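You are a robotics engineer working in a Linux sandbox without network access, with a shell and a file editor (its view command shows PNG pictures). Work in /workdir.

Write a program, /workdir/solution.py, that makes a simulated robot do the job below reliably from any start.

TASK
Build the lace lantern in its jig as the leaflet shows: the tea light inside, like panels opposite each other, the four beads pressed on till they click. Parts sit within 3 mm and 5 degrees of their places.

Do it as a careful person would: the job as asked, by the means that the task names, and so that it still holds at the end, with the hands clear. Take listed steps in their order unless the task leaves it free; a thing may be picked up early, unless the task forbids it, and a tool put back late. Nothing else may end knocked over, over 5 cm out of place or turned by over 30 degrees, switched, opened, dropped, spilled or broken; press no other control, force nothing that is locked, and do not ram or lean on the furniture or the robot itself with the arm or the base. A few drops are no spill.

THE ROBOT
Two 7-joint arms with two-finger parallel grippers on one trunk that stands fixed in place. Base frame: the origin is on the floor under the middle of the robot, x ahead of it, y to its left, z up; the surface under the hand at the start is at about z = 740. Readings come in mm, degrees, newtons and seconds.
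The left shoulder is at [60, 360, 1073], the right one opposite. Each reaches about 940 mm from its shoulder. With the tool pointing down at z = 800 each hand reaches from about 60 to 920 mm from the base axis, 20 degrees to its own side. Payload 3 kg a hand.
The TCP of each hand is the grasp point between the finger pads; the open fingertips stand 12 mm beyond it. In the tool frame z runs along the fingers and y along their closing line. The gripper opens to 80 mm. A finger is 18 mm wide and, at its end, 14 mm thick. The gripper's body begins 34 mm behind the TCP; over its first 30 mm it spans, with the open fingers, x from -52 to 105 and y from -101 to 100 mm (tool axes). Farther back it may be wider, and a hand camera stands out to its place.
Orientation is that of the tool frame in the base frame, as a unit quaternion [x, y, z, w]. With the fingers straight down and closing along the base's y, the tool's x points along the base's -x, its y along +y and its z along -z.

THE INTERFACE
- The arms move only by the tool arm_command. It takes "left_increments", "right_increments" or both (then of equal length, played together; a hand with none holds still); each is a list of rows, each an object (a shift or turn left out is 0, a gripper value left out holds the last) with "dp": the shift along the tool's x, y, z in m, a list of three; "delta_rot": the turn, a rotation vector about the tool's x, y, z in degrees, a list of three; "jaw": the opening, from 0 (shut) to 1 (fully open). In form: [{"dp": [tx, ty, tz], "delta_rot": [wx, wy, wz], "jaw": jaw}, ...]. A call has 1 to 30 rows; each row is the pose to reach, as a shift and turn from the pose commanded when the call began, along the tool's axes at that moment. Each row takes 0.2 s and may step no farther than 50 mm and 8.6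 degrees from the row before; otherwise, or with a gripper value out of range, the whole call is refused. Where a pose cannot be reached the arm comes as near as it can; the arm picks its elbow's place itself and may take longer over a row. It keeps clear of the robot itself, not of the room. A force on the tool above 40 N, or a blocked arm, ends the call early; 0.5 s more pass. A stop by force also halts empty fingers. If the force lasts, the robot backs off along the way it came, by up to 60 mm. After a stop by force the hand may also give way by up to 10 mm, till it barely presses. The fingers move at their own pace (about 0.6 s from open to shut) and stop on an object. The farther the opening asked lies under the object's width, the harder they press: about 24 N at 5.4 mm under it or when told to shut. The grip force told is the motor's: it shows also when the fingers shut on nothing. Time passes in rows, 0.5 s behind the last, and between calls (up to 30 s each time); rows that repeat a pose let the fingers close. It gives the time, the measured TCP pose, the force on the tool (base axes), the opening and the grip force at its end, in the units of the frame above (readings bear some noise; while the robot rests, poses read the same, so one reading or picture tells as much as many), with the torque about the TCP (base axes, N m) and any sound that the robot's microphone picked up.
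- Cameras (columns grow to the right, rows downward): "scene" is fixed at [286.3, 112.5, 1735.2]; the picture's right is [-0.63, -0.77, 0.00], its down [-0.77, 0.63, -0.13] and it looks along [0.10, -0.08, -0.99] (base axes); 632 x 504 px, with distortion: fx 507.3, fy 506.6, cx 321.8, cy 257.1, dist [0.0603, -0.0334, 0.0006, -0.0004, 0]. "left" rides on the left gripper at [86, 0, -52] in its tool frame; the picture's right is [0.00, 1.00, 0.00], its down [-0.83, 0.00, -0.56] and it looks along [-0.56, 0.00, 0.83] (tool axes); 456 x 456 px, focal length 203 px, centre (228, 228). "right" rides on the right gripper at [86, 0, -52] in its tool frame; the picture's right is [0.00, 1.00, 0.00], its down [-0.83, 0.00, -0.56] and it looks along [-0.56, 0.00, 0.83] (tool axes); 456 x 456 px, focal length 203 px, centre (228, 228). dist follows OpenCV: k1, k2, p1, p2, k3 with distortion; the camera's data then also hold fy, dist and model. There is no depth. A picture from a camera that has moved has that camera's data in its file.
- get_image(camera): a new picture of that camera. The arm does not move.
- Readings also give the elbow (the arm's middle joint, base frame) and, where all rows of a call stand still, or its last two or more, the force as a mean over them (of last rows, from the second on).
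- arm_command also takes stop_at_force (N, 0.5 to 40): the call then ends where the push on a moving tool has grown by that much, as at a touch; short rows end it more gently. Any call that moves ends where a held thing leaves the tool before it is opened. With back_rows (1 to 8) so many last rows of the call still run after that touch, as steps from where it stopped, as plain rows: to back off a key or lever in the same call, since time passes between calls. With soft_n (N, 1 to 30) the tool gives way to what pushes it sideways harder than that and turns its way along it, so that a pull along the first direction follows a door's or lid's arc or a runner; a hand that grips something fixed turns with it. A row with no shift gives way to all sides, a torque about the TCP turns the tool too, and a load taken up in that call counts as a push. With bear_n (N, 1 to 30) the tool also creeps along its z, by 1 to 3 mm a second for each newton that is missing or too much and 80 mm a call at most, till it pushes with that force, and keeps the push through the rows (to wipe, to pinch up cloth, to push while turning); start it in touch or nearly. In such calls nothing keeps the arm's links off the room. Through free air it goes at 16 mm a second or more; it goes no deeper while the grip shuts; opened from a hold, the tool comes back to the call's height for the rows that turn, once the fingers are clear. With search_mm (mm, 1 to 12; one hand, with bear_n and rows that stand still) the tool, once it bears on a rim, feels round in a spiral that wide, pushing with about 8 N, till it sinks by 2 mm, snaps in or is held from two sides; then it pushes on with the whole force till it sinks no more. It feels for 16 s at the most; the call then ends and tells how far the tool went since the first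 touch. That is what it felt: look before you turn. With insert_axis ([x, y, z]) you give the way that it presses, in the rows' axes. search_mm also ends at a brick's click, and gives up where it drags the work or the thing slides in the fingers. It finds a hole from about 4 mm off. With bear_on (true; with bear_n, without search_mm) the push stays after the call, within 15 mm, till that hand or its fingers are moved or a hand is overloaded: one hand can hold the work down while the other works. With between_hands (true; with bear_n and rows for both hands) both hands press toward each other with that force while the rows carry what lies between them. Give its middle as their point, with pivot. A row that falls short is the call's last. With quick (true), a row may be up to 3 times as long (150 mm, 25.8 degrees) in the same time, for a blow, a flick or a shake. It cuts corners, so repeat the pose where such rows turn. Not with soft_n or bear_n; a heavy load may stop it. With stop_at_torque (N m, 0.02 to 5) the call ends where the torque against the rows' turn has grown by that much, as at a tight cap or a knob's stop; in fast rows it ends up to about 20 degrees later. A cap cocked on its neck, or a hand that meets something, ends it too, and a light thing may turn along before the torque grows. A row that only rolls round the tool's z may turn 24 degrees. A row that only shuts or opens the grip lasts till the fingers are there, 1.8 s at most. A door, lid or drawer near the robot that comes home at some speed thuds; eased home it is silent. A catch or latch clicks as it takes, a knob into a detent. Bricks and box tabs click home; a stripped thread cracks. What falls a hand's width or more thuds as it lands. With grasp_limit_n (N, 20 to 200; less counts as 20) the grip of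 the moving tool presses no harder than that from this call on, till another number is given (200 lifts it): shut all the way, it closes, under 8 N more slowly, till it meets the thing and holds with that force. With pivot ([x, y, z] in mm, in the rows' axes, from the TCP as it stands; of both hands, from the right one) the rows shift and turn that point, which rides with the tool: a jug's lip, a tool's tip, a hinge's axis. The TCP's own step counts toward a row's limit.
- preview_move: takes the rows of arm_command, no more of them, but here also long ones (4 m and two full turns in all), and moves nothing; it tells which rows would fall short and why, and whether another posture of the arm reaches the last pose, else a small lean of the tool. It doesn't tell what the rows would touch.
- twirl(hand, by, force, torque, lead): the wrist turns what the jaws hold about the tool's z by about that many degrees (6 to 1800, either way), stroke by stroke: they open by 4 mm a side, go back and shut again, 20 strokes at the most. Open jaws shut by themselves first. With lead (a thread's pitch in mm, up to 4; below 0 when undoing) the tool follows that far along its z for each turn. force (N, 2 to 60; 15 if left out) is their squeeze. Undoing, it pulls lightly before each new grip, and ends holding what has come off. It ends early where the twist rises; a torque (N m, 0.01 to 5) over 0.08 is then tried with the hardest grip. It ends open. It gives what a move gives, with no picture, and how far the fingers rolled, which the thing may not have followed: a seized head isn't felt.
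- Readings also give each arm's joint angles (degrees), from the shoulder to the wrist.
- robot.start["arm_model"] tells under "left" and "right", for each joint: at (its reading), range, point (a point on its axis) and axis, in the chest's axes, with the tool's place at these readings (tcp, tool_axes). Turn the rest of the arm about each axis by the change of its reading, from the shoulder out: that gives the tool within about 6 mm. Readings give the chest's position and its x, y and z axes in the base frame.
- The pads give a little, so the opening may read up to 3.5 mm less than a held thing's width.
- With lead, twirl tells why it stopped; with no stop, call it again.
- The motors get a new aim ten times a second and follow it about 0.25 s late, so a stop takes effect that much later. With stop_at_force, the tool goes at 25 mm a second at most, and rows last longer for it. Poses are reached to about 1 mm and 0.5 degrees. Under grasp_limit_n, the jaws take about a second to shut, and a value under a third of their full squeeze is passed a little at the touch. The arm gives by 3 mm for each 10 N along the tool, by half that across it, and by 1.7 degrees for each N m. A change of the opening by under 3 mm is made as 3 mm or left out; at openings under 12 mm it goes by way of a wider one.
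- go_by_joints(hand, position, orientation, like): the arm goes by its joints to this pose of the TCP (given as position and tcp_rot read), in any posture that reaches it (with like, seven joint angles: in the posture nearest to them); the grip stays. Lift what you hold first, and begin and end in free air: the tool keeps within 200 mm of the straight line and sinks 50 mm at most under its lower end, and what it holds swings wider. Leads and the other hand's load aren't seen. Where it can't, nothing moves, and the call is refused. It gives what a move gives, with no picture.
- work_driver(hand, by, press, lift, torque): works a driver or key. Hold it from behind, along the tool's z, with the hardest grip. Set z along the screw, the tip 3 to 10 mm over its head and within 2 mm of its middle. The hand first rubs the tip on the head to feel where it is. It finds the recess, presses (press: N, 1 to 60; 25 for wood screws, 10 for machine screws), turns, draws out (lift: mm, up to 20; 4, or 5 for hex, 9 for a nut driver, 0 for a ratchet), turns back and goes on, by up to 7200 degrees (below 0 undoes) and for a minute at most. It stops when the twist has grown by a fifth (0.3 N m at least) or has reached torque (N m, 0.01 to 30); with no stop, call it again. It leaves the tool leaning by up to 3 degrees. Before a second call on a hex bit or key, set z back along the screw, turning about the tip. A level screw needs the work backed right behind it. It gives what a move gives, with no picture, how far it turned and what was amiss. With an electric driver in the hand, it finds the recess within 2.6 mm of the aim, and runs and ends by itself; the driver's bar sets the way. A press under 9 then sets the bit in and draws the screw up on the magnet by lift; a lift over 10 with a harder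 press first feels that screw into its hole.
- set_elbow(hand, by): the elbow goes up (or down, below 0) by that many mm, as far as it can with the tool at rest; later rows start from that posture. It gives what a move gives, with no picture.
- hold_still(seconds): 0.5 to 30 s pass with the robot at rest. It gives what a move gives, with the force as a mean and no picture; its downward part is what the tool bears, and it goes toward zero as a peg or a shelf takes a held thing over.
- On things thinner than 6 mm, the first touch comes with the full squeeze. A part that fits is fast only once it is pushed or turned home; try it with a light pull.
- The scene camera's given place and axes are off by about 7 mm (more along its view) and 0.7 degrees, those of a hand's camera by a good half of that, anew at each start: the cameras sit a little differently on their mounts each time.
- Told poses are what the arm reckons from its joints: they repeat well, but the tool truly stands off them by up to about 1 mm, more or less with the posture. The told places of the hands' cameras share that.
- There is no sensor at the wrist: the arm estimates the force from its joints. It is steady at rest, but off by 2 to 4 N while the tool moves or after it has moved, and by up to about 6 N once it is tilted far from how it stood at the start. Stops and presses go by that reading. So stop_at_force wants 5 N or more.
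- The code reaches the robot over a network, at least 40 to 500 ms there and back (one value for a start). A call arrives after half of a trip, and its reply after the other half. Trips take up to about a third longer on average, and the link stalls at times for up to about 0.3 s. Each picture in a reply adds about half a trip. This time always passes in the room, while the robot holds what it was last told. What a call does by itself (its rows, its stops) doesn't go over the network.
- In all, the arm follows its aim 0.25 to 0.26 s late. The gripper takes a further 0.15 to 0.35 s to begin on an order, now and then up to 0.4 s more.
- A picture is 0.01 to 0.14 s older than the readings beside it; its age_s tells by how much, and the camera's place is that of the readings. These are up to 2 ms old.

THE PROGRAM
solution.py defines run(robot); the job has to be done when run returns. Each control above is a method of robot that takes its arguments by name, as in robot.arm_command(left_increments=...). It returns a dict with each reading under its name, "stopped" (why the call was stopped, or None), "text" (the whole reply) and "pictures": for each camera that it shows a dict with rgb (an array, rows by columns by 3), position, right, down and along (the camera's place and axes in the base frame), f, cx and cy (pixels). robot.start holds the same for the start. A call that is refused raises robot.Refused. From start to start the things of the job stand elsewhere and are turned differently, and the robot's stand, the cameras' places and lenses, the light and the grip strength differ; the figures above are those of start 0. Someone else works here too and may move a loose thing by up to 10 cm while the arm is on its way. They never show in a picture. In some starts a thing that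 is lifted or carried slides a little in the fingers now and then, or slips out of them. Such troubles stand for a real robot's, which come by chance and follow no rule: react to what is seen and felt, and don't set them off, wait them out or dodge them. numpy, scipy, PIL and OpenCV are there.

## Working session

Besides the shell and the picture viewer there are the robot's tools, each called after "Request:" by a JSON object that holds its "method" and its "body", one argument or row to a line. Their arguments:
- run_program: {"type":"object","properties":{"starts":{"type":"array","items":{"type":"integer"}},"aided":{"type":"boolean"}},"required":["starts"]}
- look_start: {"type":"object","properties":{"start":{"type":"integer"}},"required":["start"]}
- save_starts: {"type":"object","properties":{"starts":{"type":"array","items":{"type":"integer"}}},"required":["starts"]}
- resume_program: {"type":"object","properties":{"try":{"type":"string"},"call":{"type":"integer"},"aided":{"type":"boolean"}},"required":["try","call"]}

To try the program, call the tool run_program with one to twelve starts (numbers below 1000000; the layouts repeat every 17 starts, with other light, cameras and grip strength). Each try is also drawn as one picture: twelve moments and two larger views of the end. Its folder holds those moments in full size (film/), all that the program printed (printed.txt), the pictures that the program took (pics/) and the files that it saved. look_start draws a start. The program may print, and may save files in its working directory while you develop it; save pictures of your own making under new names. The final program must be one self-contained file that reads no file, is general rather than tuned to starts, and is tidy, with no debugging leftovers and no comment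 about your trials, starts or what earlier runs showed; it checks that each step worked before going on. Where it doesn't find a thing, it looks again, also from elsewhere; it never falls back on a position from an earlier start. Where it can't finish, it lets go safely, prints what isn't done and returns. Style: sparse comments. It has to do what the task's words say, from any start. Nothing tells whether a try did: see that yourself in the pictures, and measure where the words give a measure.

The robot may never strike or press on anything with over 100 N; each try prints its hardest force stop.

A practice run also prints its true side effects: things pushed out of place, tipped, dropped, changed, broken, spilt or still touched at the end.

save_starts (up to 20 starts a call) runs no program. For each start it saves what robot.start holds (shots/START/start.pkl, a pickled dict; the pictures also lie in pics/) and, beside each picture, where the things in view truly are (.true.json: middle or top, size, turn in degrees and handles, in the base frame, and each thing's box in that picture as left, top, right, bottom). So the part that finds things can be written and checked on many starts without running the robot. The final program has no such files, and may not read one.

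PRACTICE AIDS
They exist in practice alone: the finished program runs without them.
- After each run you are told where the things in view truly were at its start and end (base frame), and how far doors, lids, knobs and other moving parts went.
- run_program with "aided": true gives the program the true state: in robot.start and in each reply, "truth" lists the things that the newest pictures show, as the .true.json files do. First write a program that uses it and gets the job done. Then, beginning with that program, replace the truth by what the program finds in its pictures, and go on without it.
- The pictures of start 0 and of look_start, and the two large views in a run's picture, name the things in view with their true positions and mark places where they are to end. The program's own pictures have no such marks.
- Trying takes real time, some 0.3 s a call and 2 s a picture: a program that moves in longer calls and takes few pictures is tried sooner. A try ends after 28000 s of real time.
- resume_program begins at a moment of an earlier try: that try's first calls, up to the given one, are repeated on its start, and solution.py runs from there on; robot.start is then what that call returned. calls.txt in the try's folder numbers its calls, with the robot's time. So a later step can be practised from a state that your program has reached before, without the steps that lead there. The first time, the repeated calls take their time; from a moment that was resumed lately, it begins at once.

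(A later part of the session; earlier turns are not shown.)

```bash
cd /workdir && head -c 29000 src/f_job.py
```

```text
# The job

# How far beside the measured seat a part is offered, attempt by attempt.
PROBES = ((0, 0), (0, 0), (0, 1), (0, -1), (1.5, 0), (-1.5, 0), (0, 1.8), (0, -1.8))


def camera_on(target, distance, yaw, lean):
    """The tool pose from which the camera sees the target clear of the fingers."""
    pose = tool_pose((0, 0, 0), yaw, lean)
    return at(*(target - placed(pose, CAMERA[:3, 3] + distance * np.array([-0.375, 0, 0.927])))) @ pose


class Job:
    def __init__(self, robot):
        self.robot, self.readings = robot, dict(robot.start)
        self.arms = [Arm(robot, self.readings, 'left', 1), Arm(robot, self.readings, 'right', -1)]
        self.table = Table()
        self.overview, self.vain_hunts, self.doubted = None, collections.Counter(), []

    def other(self, arm):
        return self.arms[arm is self.arms[0]]

    def look(self, arm):
        picture = self.robot.get_image(camera=arm.name)['pictures'][arm.name]
        return View(picture, arm, [(each, each.told @ hand_boxes(each.opening)) for each in self.arms])

    # Moving

    def move(self, arm, end, opening=80):
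        """Takes a hand to a pose round everything else; an empty one takes the opening on the way."""
        opening = arm.opening if arm.load else opening
        for whim, margin in ((0, 15), (0, 7), (1, 12), (2, 7), (0, 3)):
            if apart(end, arm.pose) < 3 and abs(opening - arm.opening) < 4:
                return
            router = Router(arm, self.other(arm), self.table.obstacles(arm.load), max(opening, arm.opening), margin)
            way = router.find(end, whim)
            if not way:
                continue
            with contextlib.suppress(Refusal):
                if way[0].cost:
                    arm.go(way[0].pose, step=30)
                for stop in way[1:]:
                    arm.swing(stop.pose, stop.joints, 3 * (margin < 15))
                if not arm.load and abs(opening - arm.opening) > 3:
                    arm.set_jaw(opening)
                if apart(end, arm.pose) > 3:
                    arm.go(end, step=30)
                return
        raise Setback('the arm finds no way there')

    def travel(self, arm, end, opening=80):
        self.move(self.other(arm), self.other(arm).home)
        self.move(arm, end, opening)

    def withdraw(self):
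        """Takes both hands out of the way, the outer one first if it can."""
        outer, inner = sorted(self.arms, key=lambda arm: -arm.side * arm.pose[1, 3])
        with contextlib.suppress(Setback):
            self.move(outer, outer.home)
        self.move(inner, inner.home)
        self.move(outer, outer.home)
        return True

    def watch(self, holder, end):
        """Brings the idle hand to where it sees best how the part sits between the other hand's pads."""
        arm, part, tool = self.other(holder), holder.load, holder.pose
        part.pose, obstacles = tool @ holder.grip, self.table.obstacles(part)
        target = placed(0.7 * part.pose + 0.3 * end @ holder.grip, part.shape.middle / 2)
        poses = np.array([camera_on(target, distance, -yaw * arm.side, lean) for yaw in range(-15, 136, 15)
                          for distance, lean in ((240, 45), (270, 30), (290, 48), (320, 32), (380, 25))])
        poses = poses[np.isfinite(arm.strain(poses))]
        descent = raised(end, np.linspace(0, (tool - end)[2, 3] + 10, 3))
        busy = holder.bodies(holder.postures(descent, holder.joints), 50).reshape(-1, 4, 4)
        bodies, merits = arm.bodies(arm.postures(poses)), []
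        poses = poses[(clearance(bodies, busy, 60.0) > BERTH + 3) & (clearance(bodies, obstacles) > 18)]
        for pose in poses:
            camera = Camera(pose @ CAMERA, np.r_[tool @ hand_boxes(holder.opening), pose @ hand_boxes(80)])
            points, _, _, length, gradient = camera.edges(part.shape, part.pose, self.table.things(part))
            slopes = jacobian(tool, points, gradient)[:, [0, 2, 4]]
            merits.append(np.linalg.slogdet(slopes.T * length @ slopes + np.eye(3))[1])
        for k in np.argsort(merits - arm.strain(poses) / 4)[::-1][:8]:
            with contextlib.suppress(Setback):
                self.move(arm, poses[k])
                log('watch', merits[k], max(merits), untwist(poses[k] @ CAMERA)[:3], arm.joints.round())  #dbg
                if holder.reaches(end):
                    return
        self.move(arm, arm.home)

    # Looking round

    def tour(self, arm, stops):
        """Pictures from those of the poses that the arm gets to."""
        views = []
        for pose in stops:
            with contextlib.suppress(Setback):
                self.travel(arm, pose)
                views.append(self.look(arm))
        if len(views) < len(stops): log('tour', len(views), len(stops))  #dbg
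        return views

    def views_of(self, target, distance):
        """Pictures of a place from several sides, from no nearer than the distance."""
        arm, obstacles, stops = self.arms[int(target[1] < 0)], self.table.obstacles(), []
        things = self.table.things()
        things = things[clearance(things[:, None], (at(*target) @ column(1, -1, 1))[None]) > 3]
        for yaw in (55, -5, -65, -125):
            poses = np.array([camera_on(target, distance + more, yaw * arm.side, lean)
                              for more in (0, 40, 80, 130) for lean in (10, -10, 25)])
            roomy = clearance(poses[:, None] @ hand_boxes(80), obstacles, 25.0) > 20
            poses = poses[roomy & np.isfinite(arm.strain(poses))]
            eyes = (poses @ CAMERA)[:, :3, 3]
            stops += [pose for pose, eye in zip(poses, eyes) if first_hit(eye, (target - eye)[None], things)[0] > 1][:1]
        if len(stops) < 2:
            stops += [camera_on(target, 330, yaw * arm.side, -15) for yaw in (0, -90)]
        return self.tour(arm, stops)

    def find_base(self):
        """Looks down from above till two pictures agree on where the base is."""
        views, found = [], []
        for (x, y), arm in itertools.product(((540, 200), (470, 140), (620, 260)), self.arms):
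            pose = inv(arm.kit) @ tool_pose((x, y * arm.side, 1120), 0, -20)
            arm.go(at(z=(pose - arm.pose)[2, 3]) @ arm.pose)
            arm.swing(pose, arm.postures(pose[None])[0])
            views.append(self.look(arm))
            found += [pose for pose in [base_in(views[-1])] if pose is not None]
            for one, other in itertools.combinations(found, 2):
                if apart(one, other) < 25 and arm is self.arms[1]:
                    for each in self.arms:
                        each.kit = each.kit @ twist((untwist(one) + untwist(other)) / 2)
                    return views
        raise Setback('the base is not to be seen')

    def prepare(self):
        """Finds the base, calibrates each hand's camera on it and surveys the table."""
        self.table = Table()
        views = self.find_base()
        unknown = [box(-250, 150, -400, 400, MAT_Z, 115), box(150, 400, -400, 400, MAT_Z, 60),
                   box(240, 400, -400, 400, 60, 240)]
        self.table.fixtures += unknown
        for arm in self.arms:
            stops = [tool_pose((x, y * arm.side, z), 0, lean)
                     for x, y, z, lean in ((30, 230, 230, -20), (100, 165, 215, -34), (30, 90, 230, -20))]
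            stops += [camera_on(np.zeros(3), 240, yaw * arm.side, lean) for yaw, lean in ((65, -5), (0, 20), (-70, -5))]
            stops += [camera_on(80 * UP, 300, -50 * arm.side, 30)]
            views += self.tour(arm, stops)
            own = [view for view in views if view.arm is arm]
            calibrate(arm, own)
            log('cal score', outline_score(BASE, np.eye(4)[None], own, 1.2))  #dbg
            if len(own) < 5 or outline_score(BASE, np.eye(4)[None], own, 1.2)[0] < 0.4:
                raise Setback('the camera does not see the base well')
            log('cal', arm.name, untwist(arm.kit), untwist(arm.mount), [norm(v.own_error[:3, 3]).round(2) for v in views if v.arm is arm])  #dbg
        del self.table.fixtures[-len(unknown):]
        self.table.survey(views)
        for arm, idle in (self.arms, self.arms[::-1]):
            arm.bounds = np.r_[WALLS, grown(idle.bodies(idle.postures(idle.home[None]))[0], 15)]
        keep('survey', self, views)  #dbg
        return True

    def examine(self, name, place, hints=()):
        """The best match of a part in close looks at a place, if there is any."""
        radius = SHAPES[name].radius
        views = self.views_of(place, 110 + 2.5 * radius)
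        hints = [pose for pose in hints if norm(placed(pose, SHAPES[name].middle) - place) < 2 * radius + 30]
        keep('examine', self, views, name=name, place=place, hints=hints)  #dbg
        return self.table.spot(name, views, around(place, 25 + radius), 1, True, hints)

    def sightings(self, name, leads, hints):
        """Matches of a missing part at the leads, and then all over the table from there outward."""
        for place in leads:
            yield from self.examine(name, place, hints)
        likely = leads[0] if leads else UP
        for place in sorted(grid([-120, 110], [-280, -95, 95, 280], [10]), key=lambda place: norm(place - likely)):
            views = self.views_of(place, 260)
            keep('hunt', self, views, name=name, place=place)  #dbg
            for part in self.table.spot(name, views, around(place, 150), 2, True):
                yield from self.examine(name, part.middle, [part.pose])

    def admit(self, sightings):
        """Takes the first clear sighting of a part, or else the best fair one; tells whether there was one."""
        seen = self.table.ghosts = []
        for part in sightings:
            seen.append(part)
            if part.score > CLEAR + 0.03:
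                break
        self.table.ghosts = []
        best = max(seen, key=lambda part: part.score, default=None)
        if not best or best.score < KINDS[best.name].least:
            return False
        best.sure = True
        self.table.parts.append(best)
        return True

    def take_stock(self, needed, seat):
        """Makes sure of doubtful parts and looks for missing ones, since they may lie in the way."""
        table, before = self.table, self.overview
        self.withdraw()
        self.overview = self.robot.get_image(camera='scene')['pictures']['scene']
        for part in [part for part in table.parts if not part.sure]:
            table.parts.remove(part)
            if not self.admit(self.examine(part.name, part.middle, [part.pose])):
                table.forget(part)
        for name, kind in KINDS.items():
            urgent = name == needed and not table.loose(name)
            while table.count(name) < kind.count and (name in table.lost or self.vain_hunts[name, urgent] < 1 + urgent):
                leads, hints, lost = [], [seat] * (name == needed), table.lost.pop(name, None)
                if lost and before:
                    vacated = grown(lost.pose @ lost.shape.boxes, 12)
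                    leads = changed_places(before, self.overview, self.arms[0].kit, table.obstacles(), vacated)[:3]
                    leads += lost.trail + [lost.middle]
                    hints.append(lost.pose)
                    keep('leads', self, [], name=name, scenes=(before['number'], self.overview['number']), vacated=vacated)  #dbg
                log('hunt', name, *leads)  #dbg
                leads += [placed(seat, kind.shape.middle)] * (name == needed)
                self.vain_hunts[name, urgent] += not self.admit(self.sightings(name, leads, hints))

    def lantern_views(self):
        """A picture from each hand, tied to the base."""
        views = [self.look(arm) for arm in self.arms]
        for view in views:
            anchor(view, self.table.things(self.table.base))
        return views

    # Taking a part

    def take(self, plan):
        """Looks at the part once more from just above, and grips it."""
        arm, part, table = plan.arm, plan.part, self.table
        log('plan', part.name, arm.name, plan.cost, plan.opening, part.middle, 'grip', untwist(inv(part.pose) @ plan.grasp)[:3], 'lean', np.degrees(np.arccos(-0.9999999 * np.array([plan.grasp[2, 2], (plan.goal @ inv(part.pose) @ plan.grasp)[2, 2]]))))  #dbg
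        arm.mishaps.append(plan.grasp)
        self.travel(arm, hovering(plan.grasp), plan.opening)
        views = [self.look(arm)]
        score, pose = table.follow(part, views, 1.5)
        rest = at(*-part.pose[:2, 3], -ground(part.middle, table.mat)) @ part.pose
        nearby = resting_poses(part.shape, rest, views, around(part.middle, 40 + part.shape.radius), table.mat)
        nearby = search(part.shape, nearby, views, table.things(part))
        log('hover', part.score, score, untwist(pose @ inv(part.pose) @ at(*part.middle)) - np.r_[part.middle, 0, 0, 0], 'nearby', *[(s, (p - part.pose)[:3, 3]) for s, p in nearby])  #dbg
        keep('hover', self, views, part=part, pose=pose)  #dbg
        elsewhere = any(other > score + 0.15 and misfit(part.shape, there, pose)[1] > 4 for other, there in nearby)
        if elsewhere or score < 0.4 * min(part.score, 0.6):
            if all(norm(part.middle - place) > 4 for place in self.doubted):
                self.doubted.append(part.middle)
                table.forget(part)
                raise Setback('it is no longer where it was')
            pose = part.pose
        shift = placed(pose, part.shape.middle) - part.middle
        pose = at(*np.clip(shift[:2], -4, 4)) @ part.pose if part.shape.round or pose[2, 2] < 0.99 else pose
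        grasp, part.pose = pose @ inv(part.pose) @ plan.grasp, pose
        arm.go(hovering(grasp))
        part.sure, unloaded = False, arm.bearing
        descent = [hovering(grasp, distance) for distance in (35, 30, 25, 20, 15, 10, 6, 4, 2.5, 1, 0)]
        if arm.play(descent, stop_at_force=8) and arm.pose[2, 3] > grasp[2, 3] + 2:
            raise Setback('the hand met something on the way down')
        for relief in (0, 1.5, 2.5):
            arm.settle(np.zeros(3), grasp[:3, 3] + relief * UP, 1.0, 1.0)
            if arm.bearing < unloaded + 4:
                break
        if shortfall(plan.width):
            arm.lower(4.5, 5, 1)
        arm.set_jaw(0)
        log('grip', arm.opening, untwist(inv(grasp) @ arm.pose))  #dbg
        if not max(plan.width - 4, 0.5) < arm.opening < plan.width + (2.5 if pose[2, 2] > 0.5 else 6):
            arm.set_jaw(plan.opening)
            raise Setback('the fingers did not get it')
        arm.pinch = inv(grasp) @ pose
        arm.grip = arm.squared(inv(arm.pose) @ pose)
        arm.load, arm.origin, part.sure = part, pose, True
        arm.mishaps.pop()

    def carry(self, arm, pose):
        """Takes the held part to a pose."""
        arm.lift(16, 8)
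        self.travel(arm, pose @ inv(arm.grip))

    def release(self, arm):
        arm.load.pose = arm.pose @ arm.grip
        arm.set_jaw(max(arm.opening + 12, 14))
        arm.lift(45)

    def put_down(self, arm, pose):
        """Sets the held part down outside the lantern."""
        part, arm.grip = arm.load, arm.squared(arm.grip)
        self.carry(arm, at(z=40) @ pose)
        arm.lower(44, 6)
        if part.name in WALLING and (arm.pose @ arm.grip - pose)[2, 3] > 10:
            arm.feel_in()
        self.release(arm)
        part.sure = False

    def move_into_the_open(self, part, seat):
        """Tells whether the hand could get at the part."""
        plan = plan_into_the_open(self.arms, self.table, part, seat)
        log('into the open', part.name, part.middle, plan and plan.cost)  #dbg
        if plan:
            self.take(plan)
            self.put_down(plan.arm, plan.goal)
        return bool(plan)

    def nudge(self, part):
        """Pushes a part out of a corner where the fingers cannot close on it; tells whether there was a way."""
        plan = plan_nudge(self.arms, self.table, part)
        part.sure = False
        if plan:
            arm, opening, start, end, pose = plan
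            log('nudge', part.name, part.middle, arm.name, opening, untwist(start), end[:3, 3], placed(pose, part.shape.middle))  #dbg
            arm.mishaps.append(start)
            self.travel(arm, at(z=40) @ start, opening)
            if arm.play(arm.path(start, step=5), stop_at_force=7):
                raise Setback('the hand met something')
            if 'panel' in part.name:
                arm.lower(5, 5, 1)
            shift = (end - start)[:3, 3]
            if not arm.play(arm.path(at(*shift) @ arm.pose, step=3), stop_at_force=9):
                part.pose = pose
            arm.go(at(*UP - 3 * unit(shift)) @ arm.pose)
            arm.lift(45)
        return bool(plan)

    def make_room(self):
        """Moves a part that the lantern would hem in, if the hand can get at one; tells whether it did."""
        for name in TOPPING:
            seat = dict(STEPS)[name]
            for part in self.table.loose(name):
                if part.hemmed is None:
                    part.hemmed = hemmed_in(self.arms, self.table, part, seat)
                if part.hemmed and self.move_into_the_open(part, seat):
                    return True
        return False

    # Setting it in

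    def measure(self, arm):
        part, tool = arm.load, arm.pose
        part.pose = tool @ arm.grip
        near, far = views = self.lantern_views()[::arm.side]
        self.table.tie_to_frame(near, far)
        part.pose = tool @ at(y=(near.pose - near.reckoned)[:3, 3] @ tool[:3, 1]) @ arm.squared(arm.grip)
        part.pose = self.table.held_pose(part, tool, views)
        keep('measure', self, views, part=part, pose=part.pose, tool=tool, grip=arm.grip)  #dbg
        arm.grip = inv(tool) @ part.pose
        return views

    def start_panel(self, arm, goal, side):
        """One lower corner into its groove, then the other, so that the panel's length need not fit at once."""
        def tool(x, z, tilt):
            return goal @ at(side * (37.5 + x), 0, POST_TOP + z, 0, side * tilt) @ at(-side * 37.5) @ inv(arm.grip)
        start, corner = tool(-1.2, 2.5, 3.5), placed(arm.grip, [side * 15, 0, 0])
        arm.go(at(z=2) @ start, start)
        arm.settle(corner, placed(start, corner), 0.4, 1.0)
        stops = [tool(-1.2, -2, 3.5), tool(1, -2.5, 3.5), tool(1, -8, 3.5), tool(0, -14, 0)]
        return not arm.play(arm.path(*stops, step=1.6, turn=0.9), stop_at_force=5)

    def insert(self, arm, goal, attempt):
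        """Lowers the held part into its seat; tells whether it went all the way."""
        name, depth = arm.load.name, KINDS[arm.load.name].depth

        def height():
            return (arm.pose @ arm.grip)[2, 3] - goal[2, 3] - shortfall(arm.opening)
        arm.snapped = False
        if 'panel' in name:
            if not self.start_panel(arm, goal, np.sign(goal[:3, 0] @ arm.pose[:3, 0]) * (-1) ** attempt):
                log('no start', height())  #dbg
                return False
            arm.lower(height() - 5, 10, 4)
            arm.lower(min(height(), 8) + 4, 7)
        else:
            arm.go(at(z=depth + 3) @ goal @ inv(arm.grip))
            arm.settle(arm.grip[:3, 3], goal[:3, 3] + (depth + 3) * UP, 0.4, 1.0)
            arm.lower(height() + 5, 6)
        log('height', height())  #dbg
        if name in ('post', 'bead') and height() > 6 and not arm.snapped:
            arm.feel_in()
            log('searched', height(), untwist(inv(goal) @ arm.pose @ arm.grip))  #dbg
        if name == 'bead':
            for force in (20, 30):
                if height() < 6 and not arm.snapped:
                    arm.lower(0.4 * force + 2, force)
                    log('pressed', height(), arm.snapped)  #dbg
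            return arm.snapped or height() < 3
        return height() < (20 if 'panel' in name else min(depth / 2, 4))

    def set_in(self, arm, seat):
        """Carries the held part over its seat, measures it there and sets it in."""
        part, kind = arm.load, KINDS[arm.load.name]
        self.carry(arm, at(z=kind.depth + 32) @ seat)
        self.watch(arm, at(z=shortfall(arm.opening)) @ seat @ inv(arm.grip))
        for attempt, aside in enumerate(PROBES):
            self.measure(arm)
            seat = misfit(part.shape, part.pose, seat)[0]
            blocked = arm.play(arm.path(at(z=kind.depth + 7) @ seat @ inv(arm.grip), step=6), stop_at_force=10)
            goal = self.table.goal(part, seat, self.measure(arm))
            if not blocked and self.insert(arm, goal @ at(*aside), attempt):
                if part.name == 'roof':  # Takes up the play of the plug, the pins and the posts toward the middle.
                    arm.settle(arm.grip[:3, 3], seat[:3, 3], 0.7, 2.0)
                return
            arm.lift(seat[2, 3] + kind.depth + 20 - (arm.pose @ arm.grip)[2, 3], 10)
        raise Setback('it would not go in')

    def press_home(self, arm, part):
        """Pushes a bead that sits on its pin, or a panel that stands in its grooves, home with the fingertips."""
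        bead, heading = part.name == 'bead', np.degrees(np.arctan2(*part.pose[1::-1, 1]))
        top = placed(part.pose, 2 * part.shape.middle)
        above = top + (17 if bead else 17 + shortfall(75)) * UP
        tips = np.array([tool_pose(above, heading + yaw) for yaw in range(0, 360, 45 if bead else 180)])
        tip = tips[np.argmin(arm.strain(tips))]
        self.travel(arm, at(z=20) @ tip, 0)
        arm.go(tip, step=8)
        for force in (20, 32) if bead else (7,):
            if not arm.snapped:
                arm.lower(arm.pose[2, 3] - top[2] - 12 + 0.4 * force, force)
        arm.lift(45)

    def fetch(self, name, seat):
        """Takes the handiest part of a kind, and gives the plan for it; or else makes one handier."""
        table, loose = self.table, self.table.loose(name)
        if not loose:
            raise Setback('it is not to be found')

        def planned(part, pose):
            return best_plan(self.arms, part, pose, seat, table.obstacles(part))

        def bother(plan):
            """A part that lies where the lantern is to stand comes first."""
            carrying = norm(plan.part.middle - seat[:3, 3]) / 100 * (name == 'bead')
            return not plan.part.overlaps(column(60, MAT_Z, 150)[None]), plan.cost + carrying

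        for part in loose:
            if 'panel' in name and part.pose[2, 2] < 0.99:  # A panel may go in either way up.
                ends = part.pose, part.pose @ at(z=96, pitch=180)
                part.pose = min(ends, key=lambda pose: (planned(part, pose).cost, -pose[2, 2]))
        for plan in sorted((planned(part, part.pose) for part in loose), key=bother):
            if plan.cost > (8 if name == 'bead' else 15) and self.move_into_the_open(plan.part, seat):
                return None
            if np.isfinite(plan.cost):
                self.take(plan)
                return plan
            if self.nudge(plan.part):
                return None
            if plan.part.overlaps(grown(seat @ SHAPES[name].boxes, 2)):
                break
        raise Setback('the hand cannot get at it')

    def fit_part(self, name, seat, attempt):
        """One try at a step; tells whether it is done."""
        table, kind = self.table, KINDS[name]
        self.take_stock(name, seat)
        for part in table.loose(name):
            if np.less(misfit(part.shape, part.pose, seat)[1:], (2.0, 3.0)).all() and name != 'bead':
                part.seat = seat
                return True
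        if name in WALLING and attempt < 8 and self.make_room():
            return False
        plan = self.fetch(name, seat)
        if not plan:
            return False
        arm, part = plan.arm, plan.part
        arm.mishaps.append(plan.goal @ inv(arm.grip))
        self.set_in(arm, plan.goal)
        arm.mishaps.pop()
        self.release(arm)
        proud, part.pose, part.sure = (part.pose - seat)[2, 3] > 3, plan.goal, False
        if ('panel' in name and proud) or (name == 'bead' and not arm.snapped):
            self.press_home(arm, part)
        part.seat = plan.goal
        views = self.lantern_views()
        score = table.check(part, views)
        log('placed', score)  #dbg
        keep('placed', self, views, part=part, pose=part.pose)  #dbg
        part.sure = arm.snapped if name == 'bead' else score > 0.7 * kind.least
        if not part.sure:
            raise Setback('it does not sit in its place')
        return True

    def free_the_hands(self):
        """Gives up on what has been dropped, and puts back what is still held."""
        for arm in self.arms:
            if arm.load and arm.dropped:
                arm.load.pose, arm.load.trail = arm.origin, [arm.pose[:3, 3] * (1, 1, 0)]
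                self.table.forget(arm.load)
                arm.load = None
            if arm.load:
                self.put_down(arm, arm.origin)

    def let_go(self):
        """Sets what is still held on whatever is under it."""
        for arm in self.arms:
            with contextlib.suppress(Setback):
                if arm.load:
                    arm.lower(arm.pose[2, 3] - TABLE_Z, 6, 4)
                    self.release(arm)
            arm.load = None

    def persist(self, title, step):
        """Tries a step until it is done; tells whether it is."""
        log('==', title, self.readings['time_s'])  #dbg
        troubles = collections.Counter()
        for attempt in range(24):
            try:
                self.free_the_hands()
                if step(attempt):
                    return True
            except (Setback, ValueError, IndexError) as trouble:
                log('SETBACK', title, trouble if isinstance(trouble, Setback) else _tb.format_exc()[-600:])  #dbg
                print(f'{title}: {trouble}')
                troubles[str(trouble)] += 1
                if troubles[str(trouble)] == 5:
                    break
        return False

    def build(self):
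        steps = list(STEPS)
        if self.persist('survey', lambda attempt: self.prepare()):
            while steps and self.persist(steps[0][0], functools.partial(self.fit_part, *steps[0])):
                del steps[0]
        if not self.persist('clearing the hands', lambda attempt: self.withdraw()):
            self.let_go()
        print('Not done: ' + ', '.join(name for name, _ in steps) if steps else 'The lantern is built.')


def run(robot):
    Job(robot).build()
```

```bash
cd /workdir && cat dev.py shim.py build.py ed.py && for f in t67.py t68.py t69.py t70.py t71.py t72.py; do echo "#### $f"; cat $f; done; ls t7*.py
```

```text
import os
os.environ.update(OMP_NUM_THREADS="1",OPENBLAS_NUM_THREADS="1")
import sys, types, pickle, glob, time, numpy as np, cv2
from mont import montage
np.set_printoptions(precision=2,suppress=True,linewidth=220)
def source(): return ''.join(open(f).read() for f in sorted(glob.glob('/workdir/src/*.py')))
S=types.ModuleType('S'); open('/workdir/built.py','w').write(source()); exec(compile(source(),'/workdir/built.py','exec'),S.__dict__)
def load(run): return pickle.load(open(f'/workdir/runs/{run}/log.pkl','rb'))
def draw(view,items,scale=3,crop=None,boxes=None,gain=1.0,label=None,rot=True):
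    im=cv2.resize(np.clip(view.rgb[...,::-1]*gain,0,255).astype(np.uint8),None,fx=scale,fy=scale,interpolation=cv2.INTER_CUBIC)
    allp=[]
    for shape,T in items:
        P,g,off,w=S.edge_matches(view,shape,T,np.zeros((0,4,4)) if boxes is None else boxes,1.5)
        uv=view.pixels(view.local(P)).T; allp.append(view.pixels(view.local(S.placed(T,shape.points))).T)
        for q,o,ww in zip(uv,off,w):
            cv2.circle(im,tuple(np.round(((q+.5)*scale-.5)*16).astype(int)),16,(0,255,0) if abs(o)<.6 and ww>.05 else (0,0,255),-1,cv2.LINE_AA,4)
    if crop:
        a=allp[0]; c=((a.min(0)+a.max(0))/2*scale).astype(int); c=np.clip(c,crop//2,im.shape[0]-crop//2)
        im=im[c[1]-crop//2:c[1]+crop//2,c[0]-crop//2:c[0]+crop//2]
    im=cv2.rotate(im,cv2.ROTATE_180) if rot else im.copy()
    if label: cv2.putText(im,label,(4,14),0,0.45,(0,255,255),1)
    return im
class A:
    def __init__(s,n): s.name=n; s.kit=S.at(550,0,766); s.mount=np.eye(4); s.offset=np.zeros(3); s.told=np.eye(4); s.birch=np.array([0.03,-0.09])
def oldview(entry,arms):
    tag,h,pic,st=entry; hands=[]
    for n,a in arms.items():
        T=S.at(*st[n+'_position']); T[:3,:3]=S.Rotation.from_quat(st[n+'_tcp_rot']).as_matrix()
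        hands.append((a,T@S.hand_boxes(st[n+'_gripper_width'])))
    v=S.View(pic,arms[h],hands); v.tag=tag; v.st=st
    v.tool=S.at(*st[h+'_position']); v.tool[:3,:3]=S.Rotation.from_quat(st[h+'_tcp_rot']).as_matrix()
    v.lever=v.told[:3,3]-v.tool[:3,3]
    return v
NONE=np.zeros((0,4,4))

KIND={'post':'post','pink lace':'pink panel','teal lace':'teal panel','tea light':'tea light','frame':'frame','roof':'roof','bead':'bead'}
def truth_parts(tr,B):
    out=[]
    for t in tr:
        k=[v for n,v in KIND.items() if n in t['name']]
        if not k: continue
        k=k[0]; c=np.array(t['centre'])-B; z=t['foot_top_z'][0]-B[2]+(12 if k=='post' else 0)
        out.append((k,S.at(c[0],c[1],z,t['yaw'])))
    return out
def setup(n):
    L=load(f'011_start{n}'); B,d=pickle.load(open('/workdir/cal11.pkl','rb'))[n]; arms={h:A(h) for h in d}
    for h in d: arms[h].__dict__.update(d[h])
    V=[oldview(l,arms) for l in L]
    for v in V[:14]: S.anchor(v,NONE)
    tr={}
    for l in L[:14]:
        for t in l[3]['truth']: tr[(t['name'],tuple(t['centre']))]=t
    return B,arms,V,truth_parts(tr.values(),B)
def arms0():
    arms={h:A(h) for h in('left','right')}
    arms['right'].kit=S.at(503.6,-15.2,766.4,-.35); arms['right'].mount=S.twist([3.3,2.1,-6.9,-.28,0,-.28])
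    arms['left'].kit=S.at(502.5,-13.5,765.3,-.23); arms['left'].mount=S.twist([1.4,1.45,5.14,.18,-.03,.35])
    return arms
S.log=lambda *a: None; S.keep=lambda *a,**k: None
class Run:
    def __init__(s,run):
        s.dir=glob.glob(f'/workdir/runs/{run}')[0]; d=pickle.load(open(s.dir+'/log.pkl','rb')); s.kept,s.calls=d['kept'],d['calls']
        fs=sorted((f for f in glob.glob(s.dir+'/pics/*.png') if not f.split('/')[-1].startswith('000')),key=lambda f:int(f.split('/')[-1].split('_')[0]))
        ns=[k+1 for k,c in enumerate(s.calls) if c[2]['pictures']]; assert len(ns)==len(fs),(len(ns),len(fs)); s.files=dict(zip(ns,fs))
    def pic(s,number,cam):
        p=dict(s.calls[number-1][2]['pictures'][cam]); p['rgb']=cv2.imread(s.files[number])[...,::-1]; p['number']=number; return p
    def scene(s,k):
        e=s.kept[k] if isinstance(k,(int,np.integer)) else k
        job=S.Job.__new__(S.Job); job.readings=pickle.load(open('/workdir/shots/0/start.pkl','rb'))
        for c in s.calls[:e['call']]:
            if c[0]!='get_image' and c[0]!='preview_move': job.readings.update(c[2])
        job.arms=[S.Arm(None,job.readings,n,a['side']) for n,a in e['arms'].items()]
        for a in job.arms: a.__dict__.update(e['arms'][a.name])
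        arms={a.name:a for a in job.arms}; views=[]
        for v in e['views']:
            w=S.View(s.pic(v['number'],v['arm']),arms[v['arm']],[(arms[n],h) for n,h in v['hands']]); w.locate(S.untwist(v['own_error'])); views.append(w)
        t=job.table=S.Table(); t.parts=[S.Part(*p) for p in e['parts']]; t.base=t.parts[0]; t.fixtures=list(e['fixtures']); t.mat=e['mat']
        return e,job,views,(t.parts[e['part']] if e['part'] is not None else None)
    def at(s,call): return min(range(len(s.kept)),key=lambda k:abs(s.kept[k]['call']-call))
    def show(s,calls,out='/workdir/v/a.png',scale=2.5,crop=450,cols=4,gain=1.3):
        ims=[]
        for c in calls:
            e,job,views,part=s.scene(s.at(c))
            for v in views:
                items=[(S.SHAPES[e['name']],e['pose'])]
                ims.append(draw(v,items,scale,crop,job.table.things(part),gain,f"{e['call']} {e['tag']} {v.arm.name}"))
        montage(ims,out,cols)
def wire(view,boxes,scale=3,centre=None,crop=500,gain=1.1,col=(0,255,0)):
    im=cv2.resize(np.clip(view.rgb[...,::-1]*gain,0,255).astype(np.uint8),None,fx=scale,fy=scale,interpolation=cv2.INTER_CUBIC)
    C=S.grid([-1,1],[-1,1],[-1,1]); px=lambda P:(view.pixels(view.local(P)).T+.5)*scale-.5
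    for b in boxes:
        W=S.placed(b,C); q=px(W); z=S.placed(np.linalg.inv(view.pose),W)[:,2]
        for i in range(8):
            for j in range(i):
                if abs(C[i]-C[j]).sum()==2 and min(z[i],z[j])>10: cv2.line(im,tuple((q[i]*16).astype(int)),tuple((q[j]*16).astype(int)),col,1,cv2.LINE_AA,4)
    if centre is not None:
        c=np.clip(px(np.array([centre]))[0].astype(int),crop//2,im.shape[0]-crop//2); im=im[c[1]-crop//2:c[1]+crop//2,c[0]-crop//2:c[0]+crop//2]
    return cv2.rotate(im,cv2.ROTATE_180)
def truth_job(n):
    import json
    tr={}
    for f in glob.glob(f'/workdir/shots/{n}/pics/*.true.json'):
        d=json.load(open(f)); d=d if isinstance(d,list) else d.get('things',d.get('truth'))
        for t in d: tr[(t['name'],tuple(t['centre']))]=t
    tr=list(tr.values()); B=np.array([t['centre'] for t in tr if 'frame' in t['name']][0],float)+[110,-230,0]; B[2]=766
    class Rb: start=pickle.load(open(f'/workdir/shots/{n}/start.pkl','rb'))
    J=S.Job(Rb); J.leaf=(172,0); ly=0; T=J.table; T.mat=S.box(-188.5,108.5,-348,348,-26,-18)
    for a in J.arms: a.kit=S.at(*B)
    for t in tr:
        c=np.array(t['centre'])-B
        if 'leaflet' in t['name']:
            yaw=t['yaw']+90; x=c[0]+np.tan(np.radians(yaw))*c[1]-np.tan(np.radians(30))*(c[2]+26)/np.cos(np.radians(yaw))
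            J.leaf=x-LEAF,yaw; ly=c[1]-np.sin(np.radians(yaw))*100
    T.fixtures.append(S.at(J.leaf[0],0,-26,J.leaf[1],30)@S.at(y=ly)@S.box(0,60,-235,235,-40,305))
    for k,Q in truth_parts(tr,B):
        if k=='bead' and Q[2,3]<-26.6: Q=S.at(Q[0,3],Q[1,3],-18,{6:153,10:0}.get(n,int(c[1]*7)%360),90)@S.at(z=-9.8)
        if k in('bead','roof','tea light','frame'): T.parts.append(S.Part(k,Q))
    T.parts+=[S.Part('post',S.at(x,y,-4)) for x in (0,60) for y in (130,190)]+[S.Part(k+' panel',S.at(x,-160,-18,90)) for k,x in (('teal',-81),('pink',-29),('teal',23),('pink',75))]
    T.note_holders(); return J
LEAF=27


import pickle as _pickle, traceback as _tb, time as _time
np.set_printoptions(precision=2, suppress=True, linewidth=250)
_KEPT, _CALLS, _F, _CAP, _print = [], [], [], 1400, print
def print(*a):
    if str(a[0]).startswith(('Not', 'The l')): _print(*a); log(*a)
def _fmt(a):
    if isinstance(a, (float, np.floating)): return '%.2f' % a
    if isinstance(a, (list, tuple)): return '[' + ', '.join(map(_fmt, a)) + ']'
    return ' '.join(str(a).split())
def log(*a):
    if not _F: _F.append(open('out.txt', 'w'))
    _print(len(_CALLS), *map(_fmt, a), file=_F[0]); _F[0].flush()
def keep(tag, job, views, part=None, **data):
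    _KEPT.append(dict(tag=tag, call=len(_CALLS), arms={a.name: dict(kit=a.kit, mount=a.mount, offset=a.offset, birch=a.birch, side=a.side) for a in job.arms},
                      views=[dict(number=v.number, arm=v.arm.name, hands=[(a.name, h) for a, h in v.told_hands], own_error=v.own_error) for v in views],
                      parts=[(p.name, p.pose.copy(), p.score, p.seat) for p in job.table.parts], part=job.table.parts.index(part) if part in job.table.parts else None,
                      fixtures=list(job.table.fixtures), mat=job.table.mat, **{'name': part and part.name, **data}))
_HARD = []
class _Rec:
    def __init__(s, robot): s.r, s.start, s.Refused = robot, robot.start, robot.Refused
    def __getattr__(s, name):
        def call(**kw):
            if len(_CALLS) > _CAP: raise RuntimeError('dev cap')
            out = getattr(s.r, name)(**kw)
            _CALLS.append((name, {k: v for k, v in kw.items() if 'increments' not in k}, dict(out, pictures={c: {k: v for k, v in p.items() if k != 'rgb'} for c, p in out['pictures'].items()})))
            for p in out['pictures'].values(): p['number'] = len(_CALLS)
            if 'hardest press' in out['text'] and 'hardest press' not in _CALLS[-2][2]['text'] and not _HARD: _HARD.append(1); log('HARD', out['text'].partition('hardest press')[2][:60])
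            if 'heard' in out['text']: log('HEARD', [l for l in out['text'].split('\n') if l.startswith('heard')])
            return out
        return call
_run = run
def run(robot):
    import cProfile, resource
    pr = cProfile.Profile()
    try:
        pr.runcall(_run, _Rec(robot))
    except Exception:
        log(_tb.format_exc()); _print(_tb.format_exc()[-300:])
    finally:
        log('cpu', _time.process_time(), resource.getrusage(0).ru_maxrss / 1e3); pr.dump_stats('prof.out')
        _pickle.dump(dict(kept=_KEPT, calls=_CALLS, start={k: v for k, v in robot.start.items() if k != 'pictures'}), open('log.pkl', 'wb'))
import sys, glob
src=''.join(open(f).read() for f in sorted(glob.glob('/workdir/src/*.py')))
if 'final' in sys.argv: src=''.join(l for l in src.splitlines(True) if not l.rstrip().endswith('#dbg'))
else: src+=open('/workdir/shim.py').read()+''.join(open(f).read() for f in sys.argv[1:])
compile(src,'solution.py','exec'); open('/workdir/solution.py','w').write(src); print(src.count('\n'),'lines')
def sub(f,a,b,n=1):
    f='/workdir/src/'+[x for x in __import__('os').listdir('/workdir/src') if x.startswith(f)][0]
    s=open(f).read(); assert s.count(a)==n,(f,a,s.count(a)); open(f,'w').write(s.replace(a,b))
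def between(f,a,b,new):
    f='/workdir/src/'+[x for x in __import__('os').listdir('/workdir/src') if x.startswith(f)][0]
    s=open(f).read(); i=s.index(a); j=s.index(b,i+1) if b else len(s); open(f,'w').write(s[:i]+new+s[j:])
#### t67.py
from dev import *
def get(run,name):
    R=Run(run); k=[k for k,e in enumerate(R.kept) if e['tag']=='survey'][0]
    e,job,views,_=R.scene(k); arm=job.arms[name=='right']
    own=[v for v in views if v.arm is arm]
    for v in own:
        r=[c[2] for c in R.calls[:v.number] if name+'_position' in c[2] and c[0]!='get_image'][-1]
        v.lever=v.told[:3,3]-np.array(r[name+'_position'])
    return R,job,arm,own
if __name__=='__main__':
    R,job,arm,own=get(sys.argv[1],sys.argv[2])
    ims=[]
    for v in own:
        print(S.untwist(v.own_error),v.pose[:3,3]); v.locate(); v.block(NONE)
        ims.append(draw(v,[(S.BASE,np.eye(4))],3,450,None,1.2))
    shade=np.float32(np.percentile([v.rgb.mean(2) for v in own],75,axis=0))
    print(S.pad_matches(own[0],shade)[2], arm.offset)
    montage(ims,'v/a.png',4)
#### t68.py
from dev import *
from t67 import get
def cal(arm,own,pad=50.,tilt=0.02,mspread=5,extra=None):
    kit,change=arm.kit.copy(),np.r_[np.zeros(6),S.untwist(arm.mount)]
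    k0,m0=arm.kit.copy(),arm.mount.copy()
    shade=np.float32(np.percentile([v.rgb.mean(2) for v in own],75,axis=0))
    for v in own: v.locate(); v.block(NONE)
    for reach in (3,2,2,1.5,1.5,1.5):
        P,g,o,w=S.pad_matches(own[0],shade)
        rows=[(np.c_[np.zeros((4,6)),-S.jacobian(own[0].pose,P,g)],o,w*pad/50)]
        for v in own:
            P,g,o,w=S.edge_matches(v,S.BASE,np.eye(4),NONE,reach)
            rows.append((np.c_[S.jacobian(np.eye(4),P,g),-S.jacobian(v.pose,P,g)],o,w))
        change+=S.robust_step(*map(np.concatenate,zip(*rows)),change,[20,20,20,tilt,tilt,5]+[mspread]*3+[0.6]*3,reach)
        arm.kit,arm.mount=kit@S.twist(change[:6]),S.twist(change[6:])
        for v in own: v.locate()
    po=S.pad_matches(own[0],shade)[2]
    for v in own: S.anchor(v,NONE)
    r=np.array([np.linalg.norm(v.own_error[:3,3]) for v in own])
    print(f'  pad {pad} tilt {tilt}: rms {np.sqrt((r**2).mean()):.2f}',S.untwist(arm.kit),S.untwist(arm.mount),'pad off',po)
    arm.kit,arm.mount=k0,m0
if __name__=='__main__':
  for run,h in (('038_start143','left'),('034_start105','right'),('037_start131','left'),('035_start120','right'),('038_start143','right')):
    R,job,arm,own=get(run,h); print(run,h,arm.offset,own[0].focal)
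    cal(arm,own); cal(arm,own,0); cal(arm,own,50,1); cal(arm,own,0,1)
#### t69.py
from dev import *
from t67 import get
ims=[]
for run,h in (('038_start143','left'),('034_start105','right'),('037_start131','left'),('035_start120','right'),('038_start143','right'),('038_start140','left'),('038_start141','left'),('038_start142','right')):
    R,job,arm,own=get(run,h)
    rel=[]
    for v in own:
        r=[c[2] for c in R.calls[:v.number] if h+'_position' in c[2] and c[0]!='get_image'][-1]
        T=S.at(*r[h+'_position']); T[:3,:3]=S.Rotation.from_quat(r[h+'_tcp_rot']).as_matrix()
        rel.append(S.untwist(S.inv(S.CAMERA)@S.inv(T)@S.at(*-arm.offset)@v.told))
        w=r[h+'_gripper_width']
    rel=np.array(rel); print(run,h,rel.mean(0),rel.std(0),w)
    shade=np.float32(np.percentile([v.rgb.mean(2) for v in own],75,axis=0))
    v=own[0]; px=v.pixels(S.placed(S.inv(S.CAMERA@arm.mount),S.PADS).T).T
    im=cv2.cvtColor(np.uint8(np.clip(shade*1.5,0,255)),cv2.COLOR_GRAY2BGR); im=cv2.resize(im,None,fx=2,fy=2)
    for p in px:
        c=tuple(np.int32(p*2+1)); cv2.circle(im,c,2,(0,255,0),-1); cv2.rectangle(im,(c[0]-72,c[1]-72),(c[0]+72,c[1]+72),(0,255,255),1)
    y=int(px[0,1]*2); ims.append(im[y-130:y+130,130:782])
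montage(ims,'v/a.png',2)
#### t70.py
from dev import *
from t67 import get
out=[]
for d in sorted(glob.glob('runs/03[234578]_*')):
  for h in('left','right'):
    try: R,job,arm,own=get(d[5:],h)
    except Exception as ex: print(d,ex); continue
    rel=[]
    for v in own:
        r=[c[2] for c in R.calls[:v.number] if h+'_position' in c[2] and c[0]!='get_image'][-1]
        T=S.at(*r[h+'_position']); T[:3,:3]=S.Rotation.from_quat(r[h+'_tcp_rot']).as_matrix()
        rel.append(S.untwist(S.inv(S.CAMERA)@S.inv(T)@S.at(*-arm.offset)@v.told))
    rel=np.mean(rel,0)
    shade=np.float32(np.percentile([v.rgb.mean(2) for v in own],75,axis=0))
    for _ in range(1):
        px=own[0].pixels(S.placed(S.inv(S.CAMERA@arm.mount),S.PADS).T).T+S.pad_matches(own[0],shade)[2].reshape(2,2)
    kit,change=arm.kit.copy(),np.r_[np.zeros(6),S.untwist(arm.mount)]
    for v in own: v.locate(); v.block(NONE)
    for reach in (3,2,1.5,1.5):
        rows=[]
        for v in own:
            P,g,o,w=S.edge_matches(v,S.BASE,np.eye(4),NONE,reach)
            rows.append((np.c_[S.jacobian(np.eye(4),P,g),-S.jacobian(v.pose,P,g)],o,w))
        change+=S.robust_step(*map(np.concatenate,zip(*rows)),change,[20,20,20,.02,.02,5]+[5]*3+[0.6]*3,reach)
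        arm.kit,arm.mount=kit@S.twist(change[:6]),S.twist(change[6:])
        for v in own: v.locate()
    for v in own: S.anchor(v,NONE)
    r=np.sqrt(np.mean([np.linalg.norm(v.own_error[:3,3])**2 for v in own]))
    out.append((d[5:],h,rel,arm.mount,px,r,S.untwist(arm.kit),own[0].centre[:,0]))
pickle.dump(out,open('pads70.pkl','wb'))
for o in out:
    if np.abs(o[2][:3]-[0,-.3,0]).max()>0.8 or np.abs(o[2][3:]-[-.22,0,0]).max()>0.2: print(o[0],o[1],o[2],int(o[0].split('start')[1])%17)
print(len(out))
#### t71.py
from dev import *
from scipy.optimize import least_squares
out=pickle.load(open('pads70.pkl','rb'))
def res(p,use=True):
    P=np.array([[p[0],-p[1],p[2]],[p[0],p[1],p[2]]]); r=[]
    for n,h,rel,mount,px,rr,kit,c in out:
        L=S.placed(S.inv(S.CAMERA@(S.twist(rel) if use else np.eye(4))@mount),P)
        r.append((c+203.4*L[:,:2]/L[:,2:]-px).ravel())
    return np.array(r)
for use in (False,True):
    s=least_squares(lambda p:res(p,use).ravel(),[-.6,45.4,3.1],loss='soft_l1'); r=res(s.x,use)
    print(use,s.x,r.std(0),np.percentile(np.abs(r).max(1),[50,90,97,100]))
    s=least_squares(lambda p:res([p[0],p[1],3.1],use).ravel(),[-.6,45.4],loss='soft_l1'); r=res([*s.x,3.1],use); print('  z fixed',s.x,r.std(0))
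for k in np.argsort(-np.abs(r).max(1))[:8]: print(out[k][0],out[k][1],r[k],round(out[k][5],2),out[k][6])
print(np.percentile([o[5] for o in out],[50,90,97,100]))
#### t72.py
from dev import *
for run,call in (('038_start147',239),('038_start138',298),('038_start143',249)):
    R=Run(run); e,job,views,part=R.scene(R.at(call)); arm,holder=job.arms
    for a,idle in (job.arms,job.arms[::-1]): a.bounds=np.r_[S.WALLS,S.grown(idle.bodies(idle.postures(idle.home[None]))[0],15)]
    holder.load,holder.grip=part,e['grip']; tool=holder.pose; part.pose=tool@holder.grip
    end=S.at(z=-part.pose[2,3])@tool; obstacles=job.table.obstacles(part)
    target=S.placed(0.7*part.pose+0.3*end@holder.grip,part.shape.middle/2)
    opts=[(yaw,d,l) for yaw in range(-15,136,15) for d,l in ((240,45),(270,30),(290,48),(320,32),(380,25),(270,15),(330,10))]
    poses=np.array([S.camera_on(target,d,-yaw*arm.side,l) for yaw,d,l in opts])
    st=arm.strain(poses)
    descent=S.raised(end,np.linspace(0,(tool-end)[2,3]+10,3)); busy=holder.bodies(holder.postures(descent,holder.joints),50).reshape(-1,4,4)
    J=arm.postures(poses); bodies=arm.bodies(np.nan_to_num(J)); c1=S.clearance(bodies,busy,60.); c2=S.clearance(bodies,obstacles)
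    print(run,arm.kit[:3,3],target)
    row={}
    for o,p,s,a,b,j in zip(opts,poses,st,c1,c2,J):
        cam=S.Camera(p@S.CAMERA,np.r_[tool@S.hand_boxes(holder.opening),p@S.hand_boxes(80)])
        P,_,_,L,g=cam.edges(part.shape,part.pose,job.table.things(part)); sl=S.jacobian(tool,P,g)[:,[0,2,4]]
        m=np.linalg.slogdet(sl.T*L@sl+np.eye(3))[1]
        row.setdefault(o[0],[]).append(f"{m:5.1f}{'R' if np.isnan(j[0]) else 'S' if np.isinf(s) else ' '}{'B' if a<53 and not np.isnan(j[0]) else ' '}{'O' if b<18 and not np.isnan(j[0]) else ' '}")
    for y,r in row.items(): print(f'{y:4d}',*r)
t7.py
t70.py
t71.py
t72.py
```

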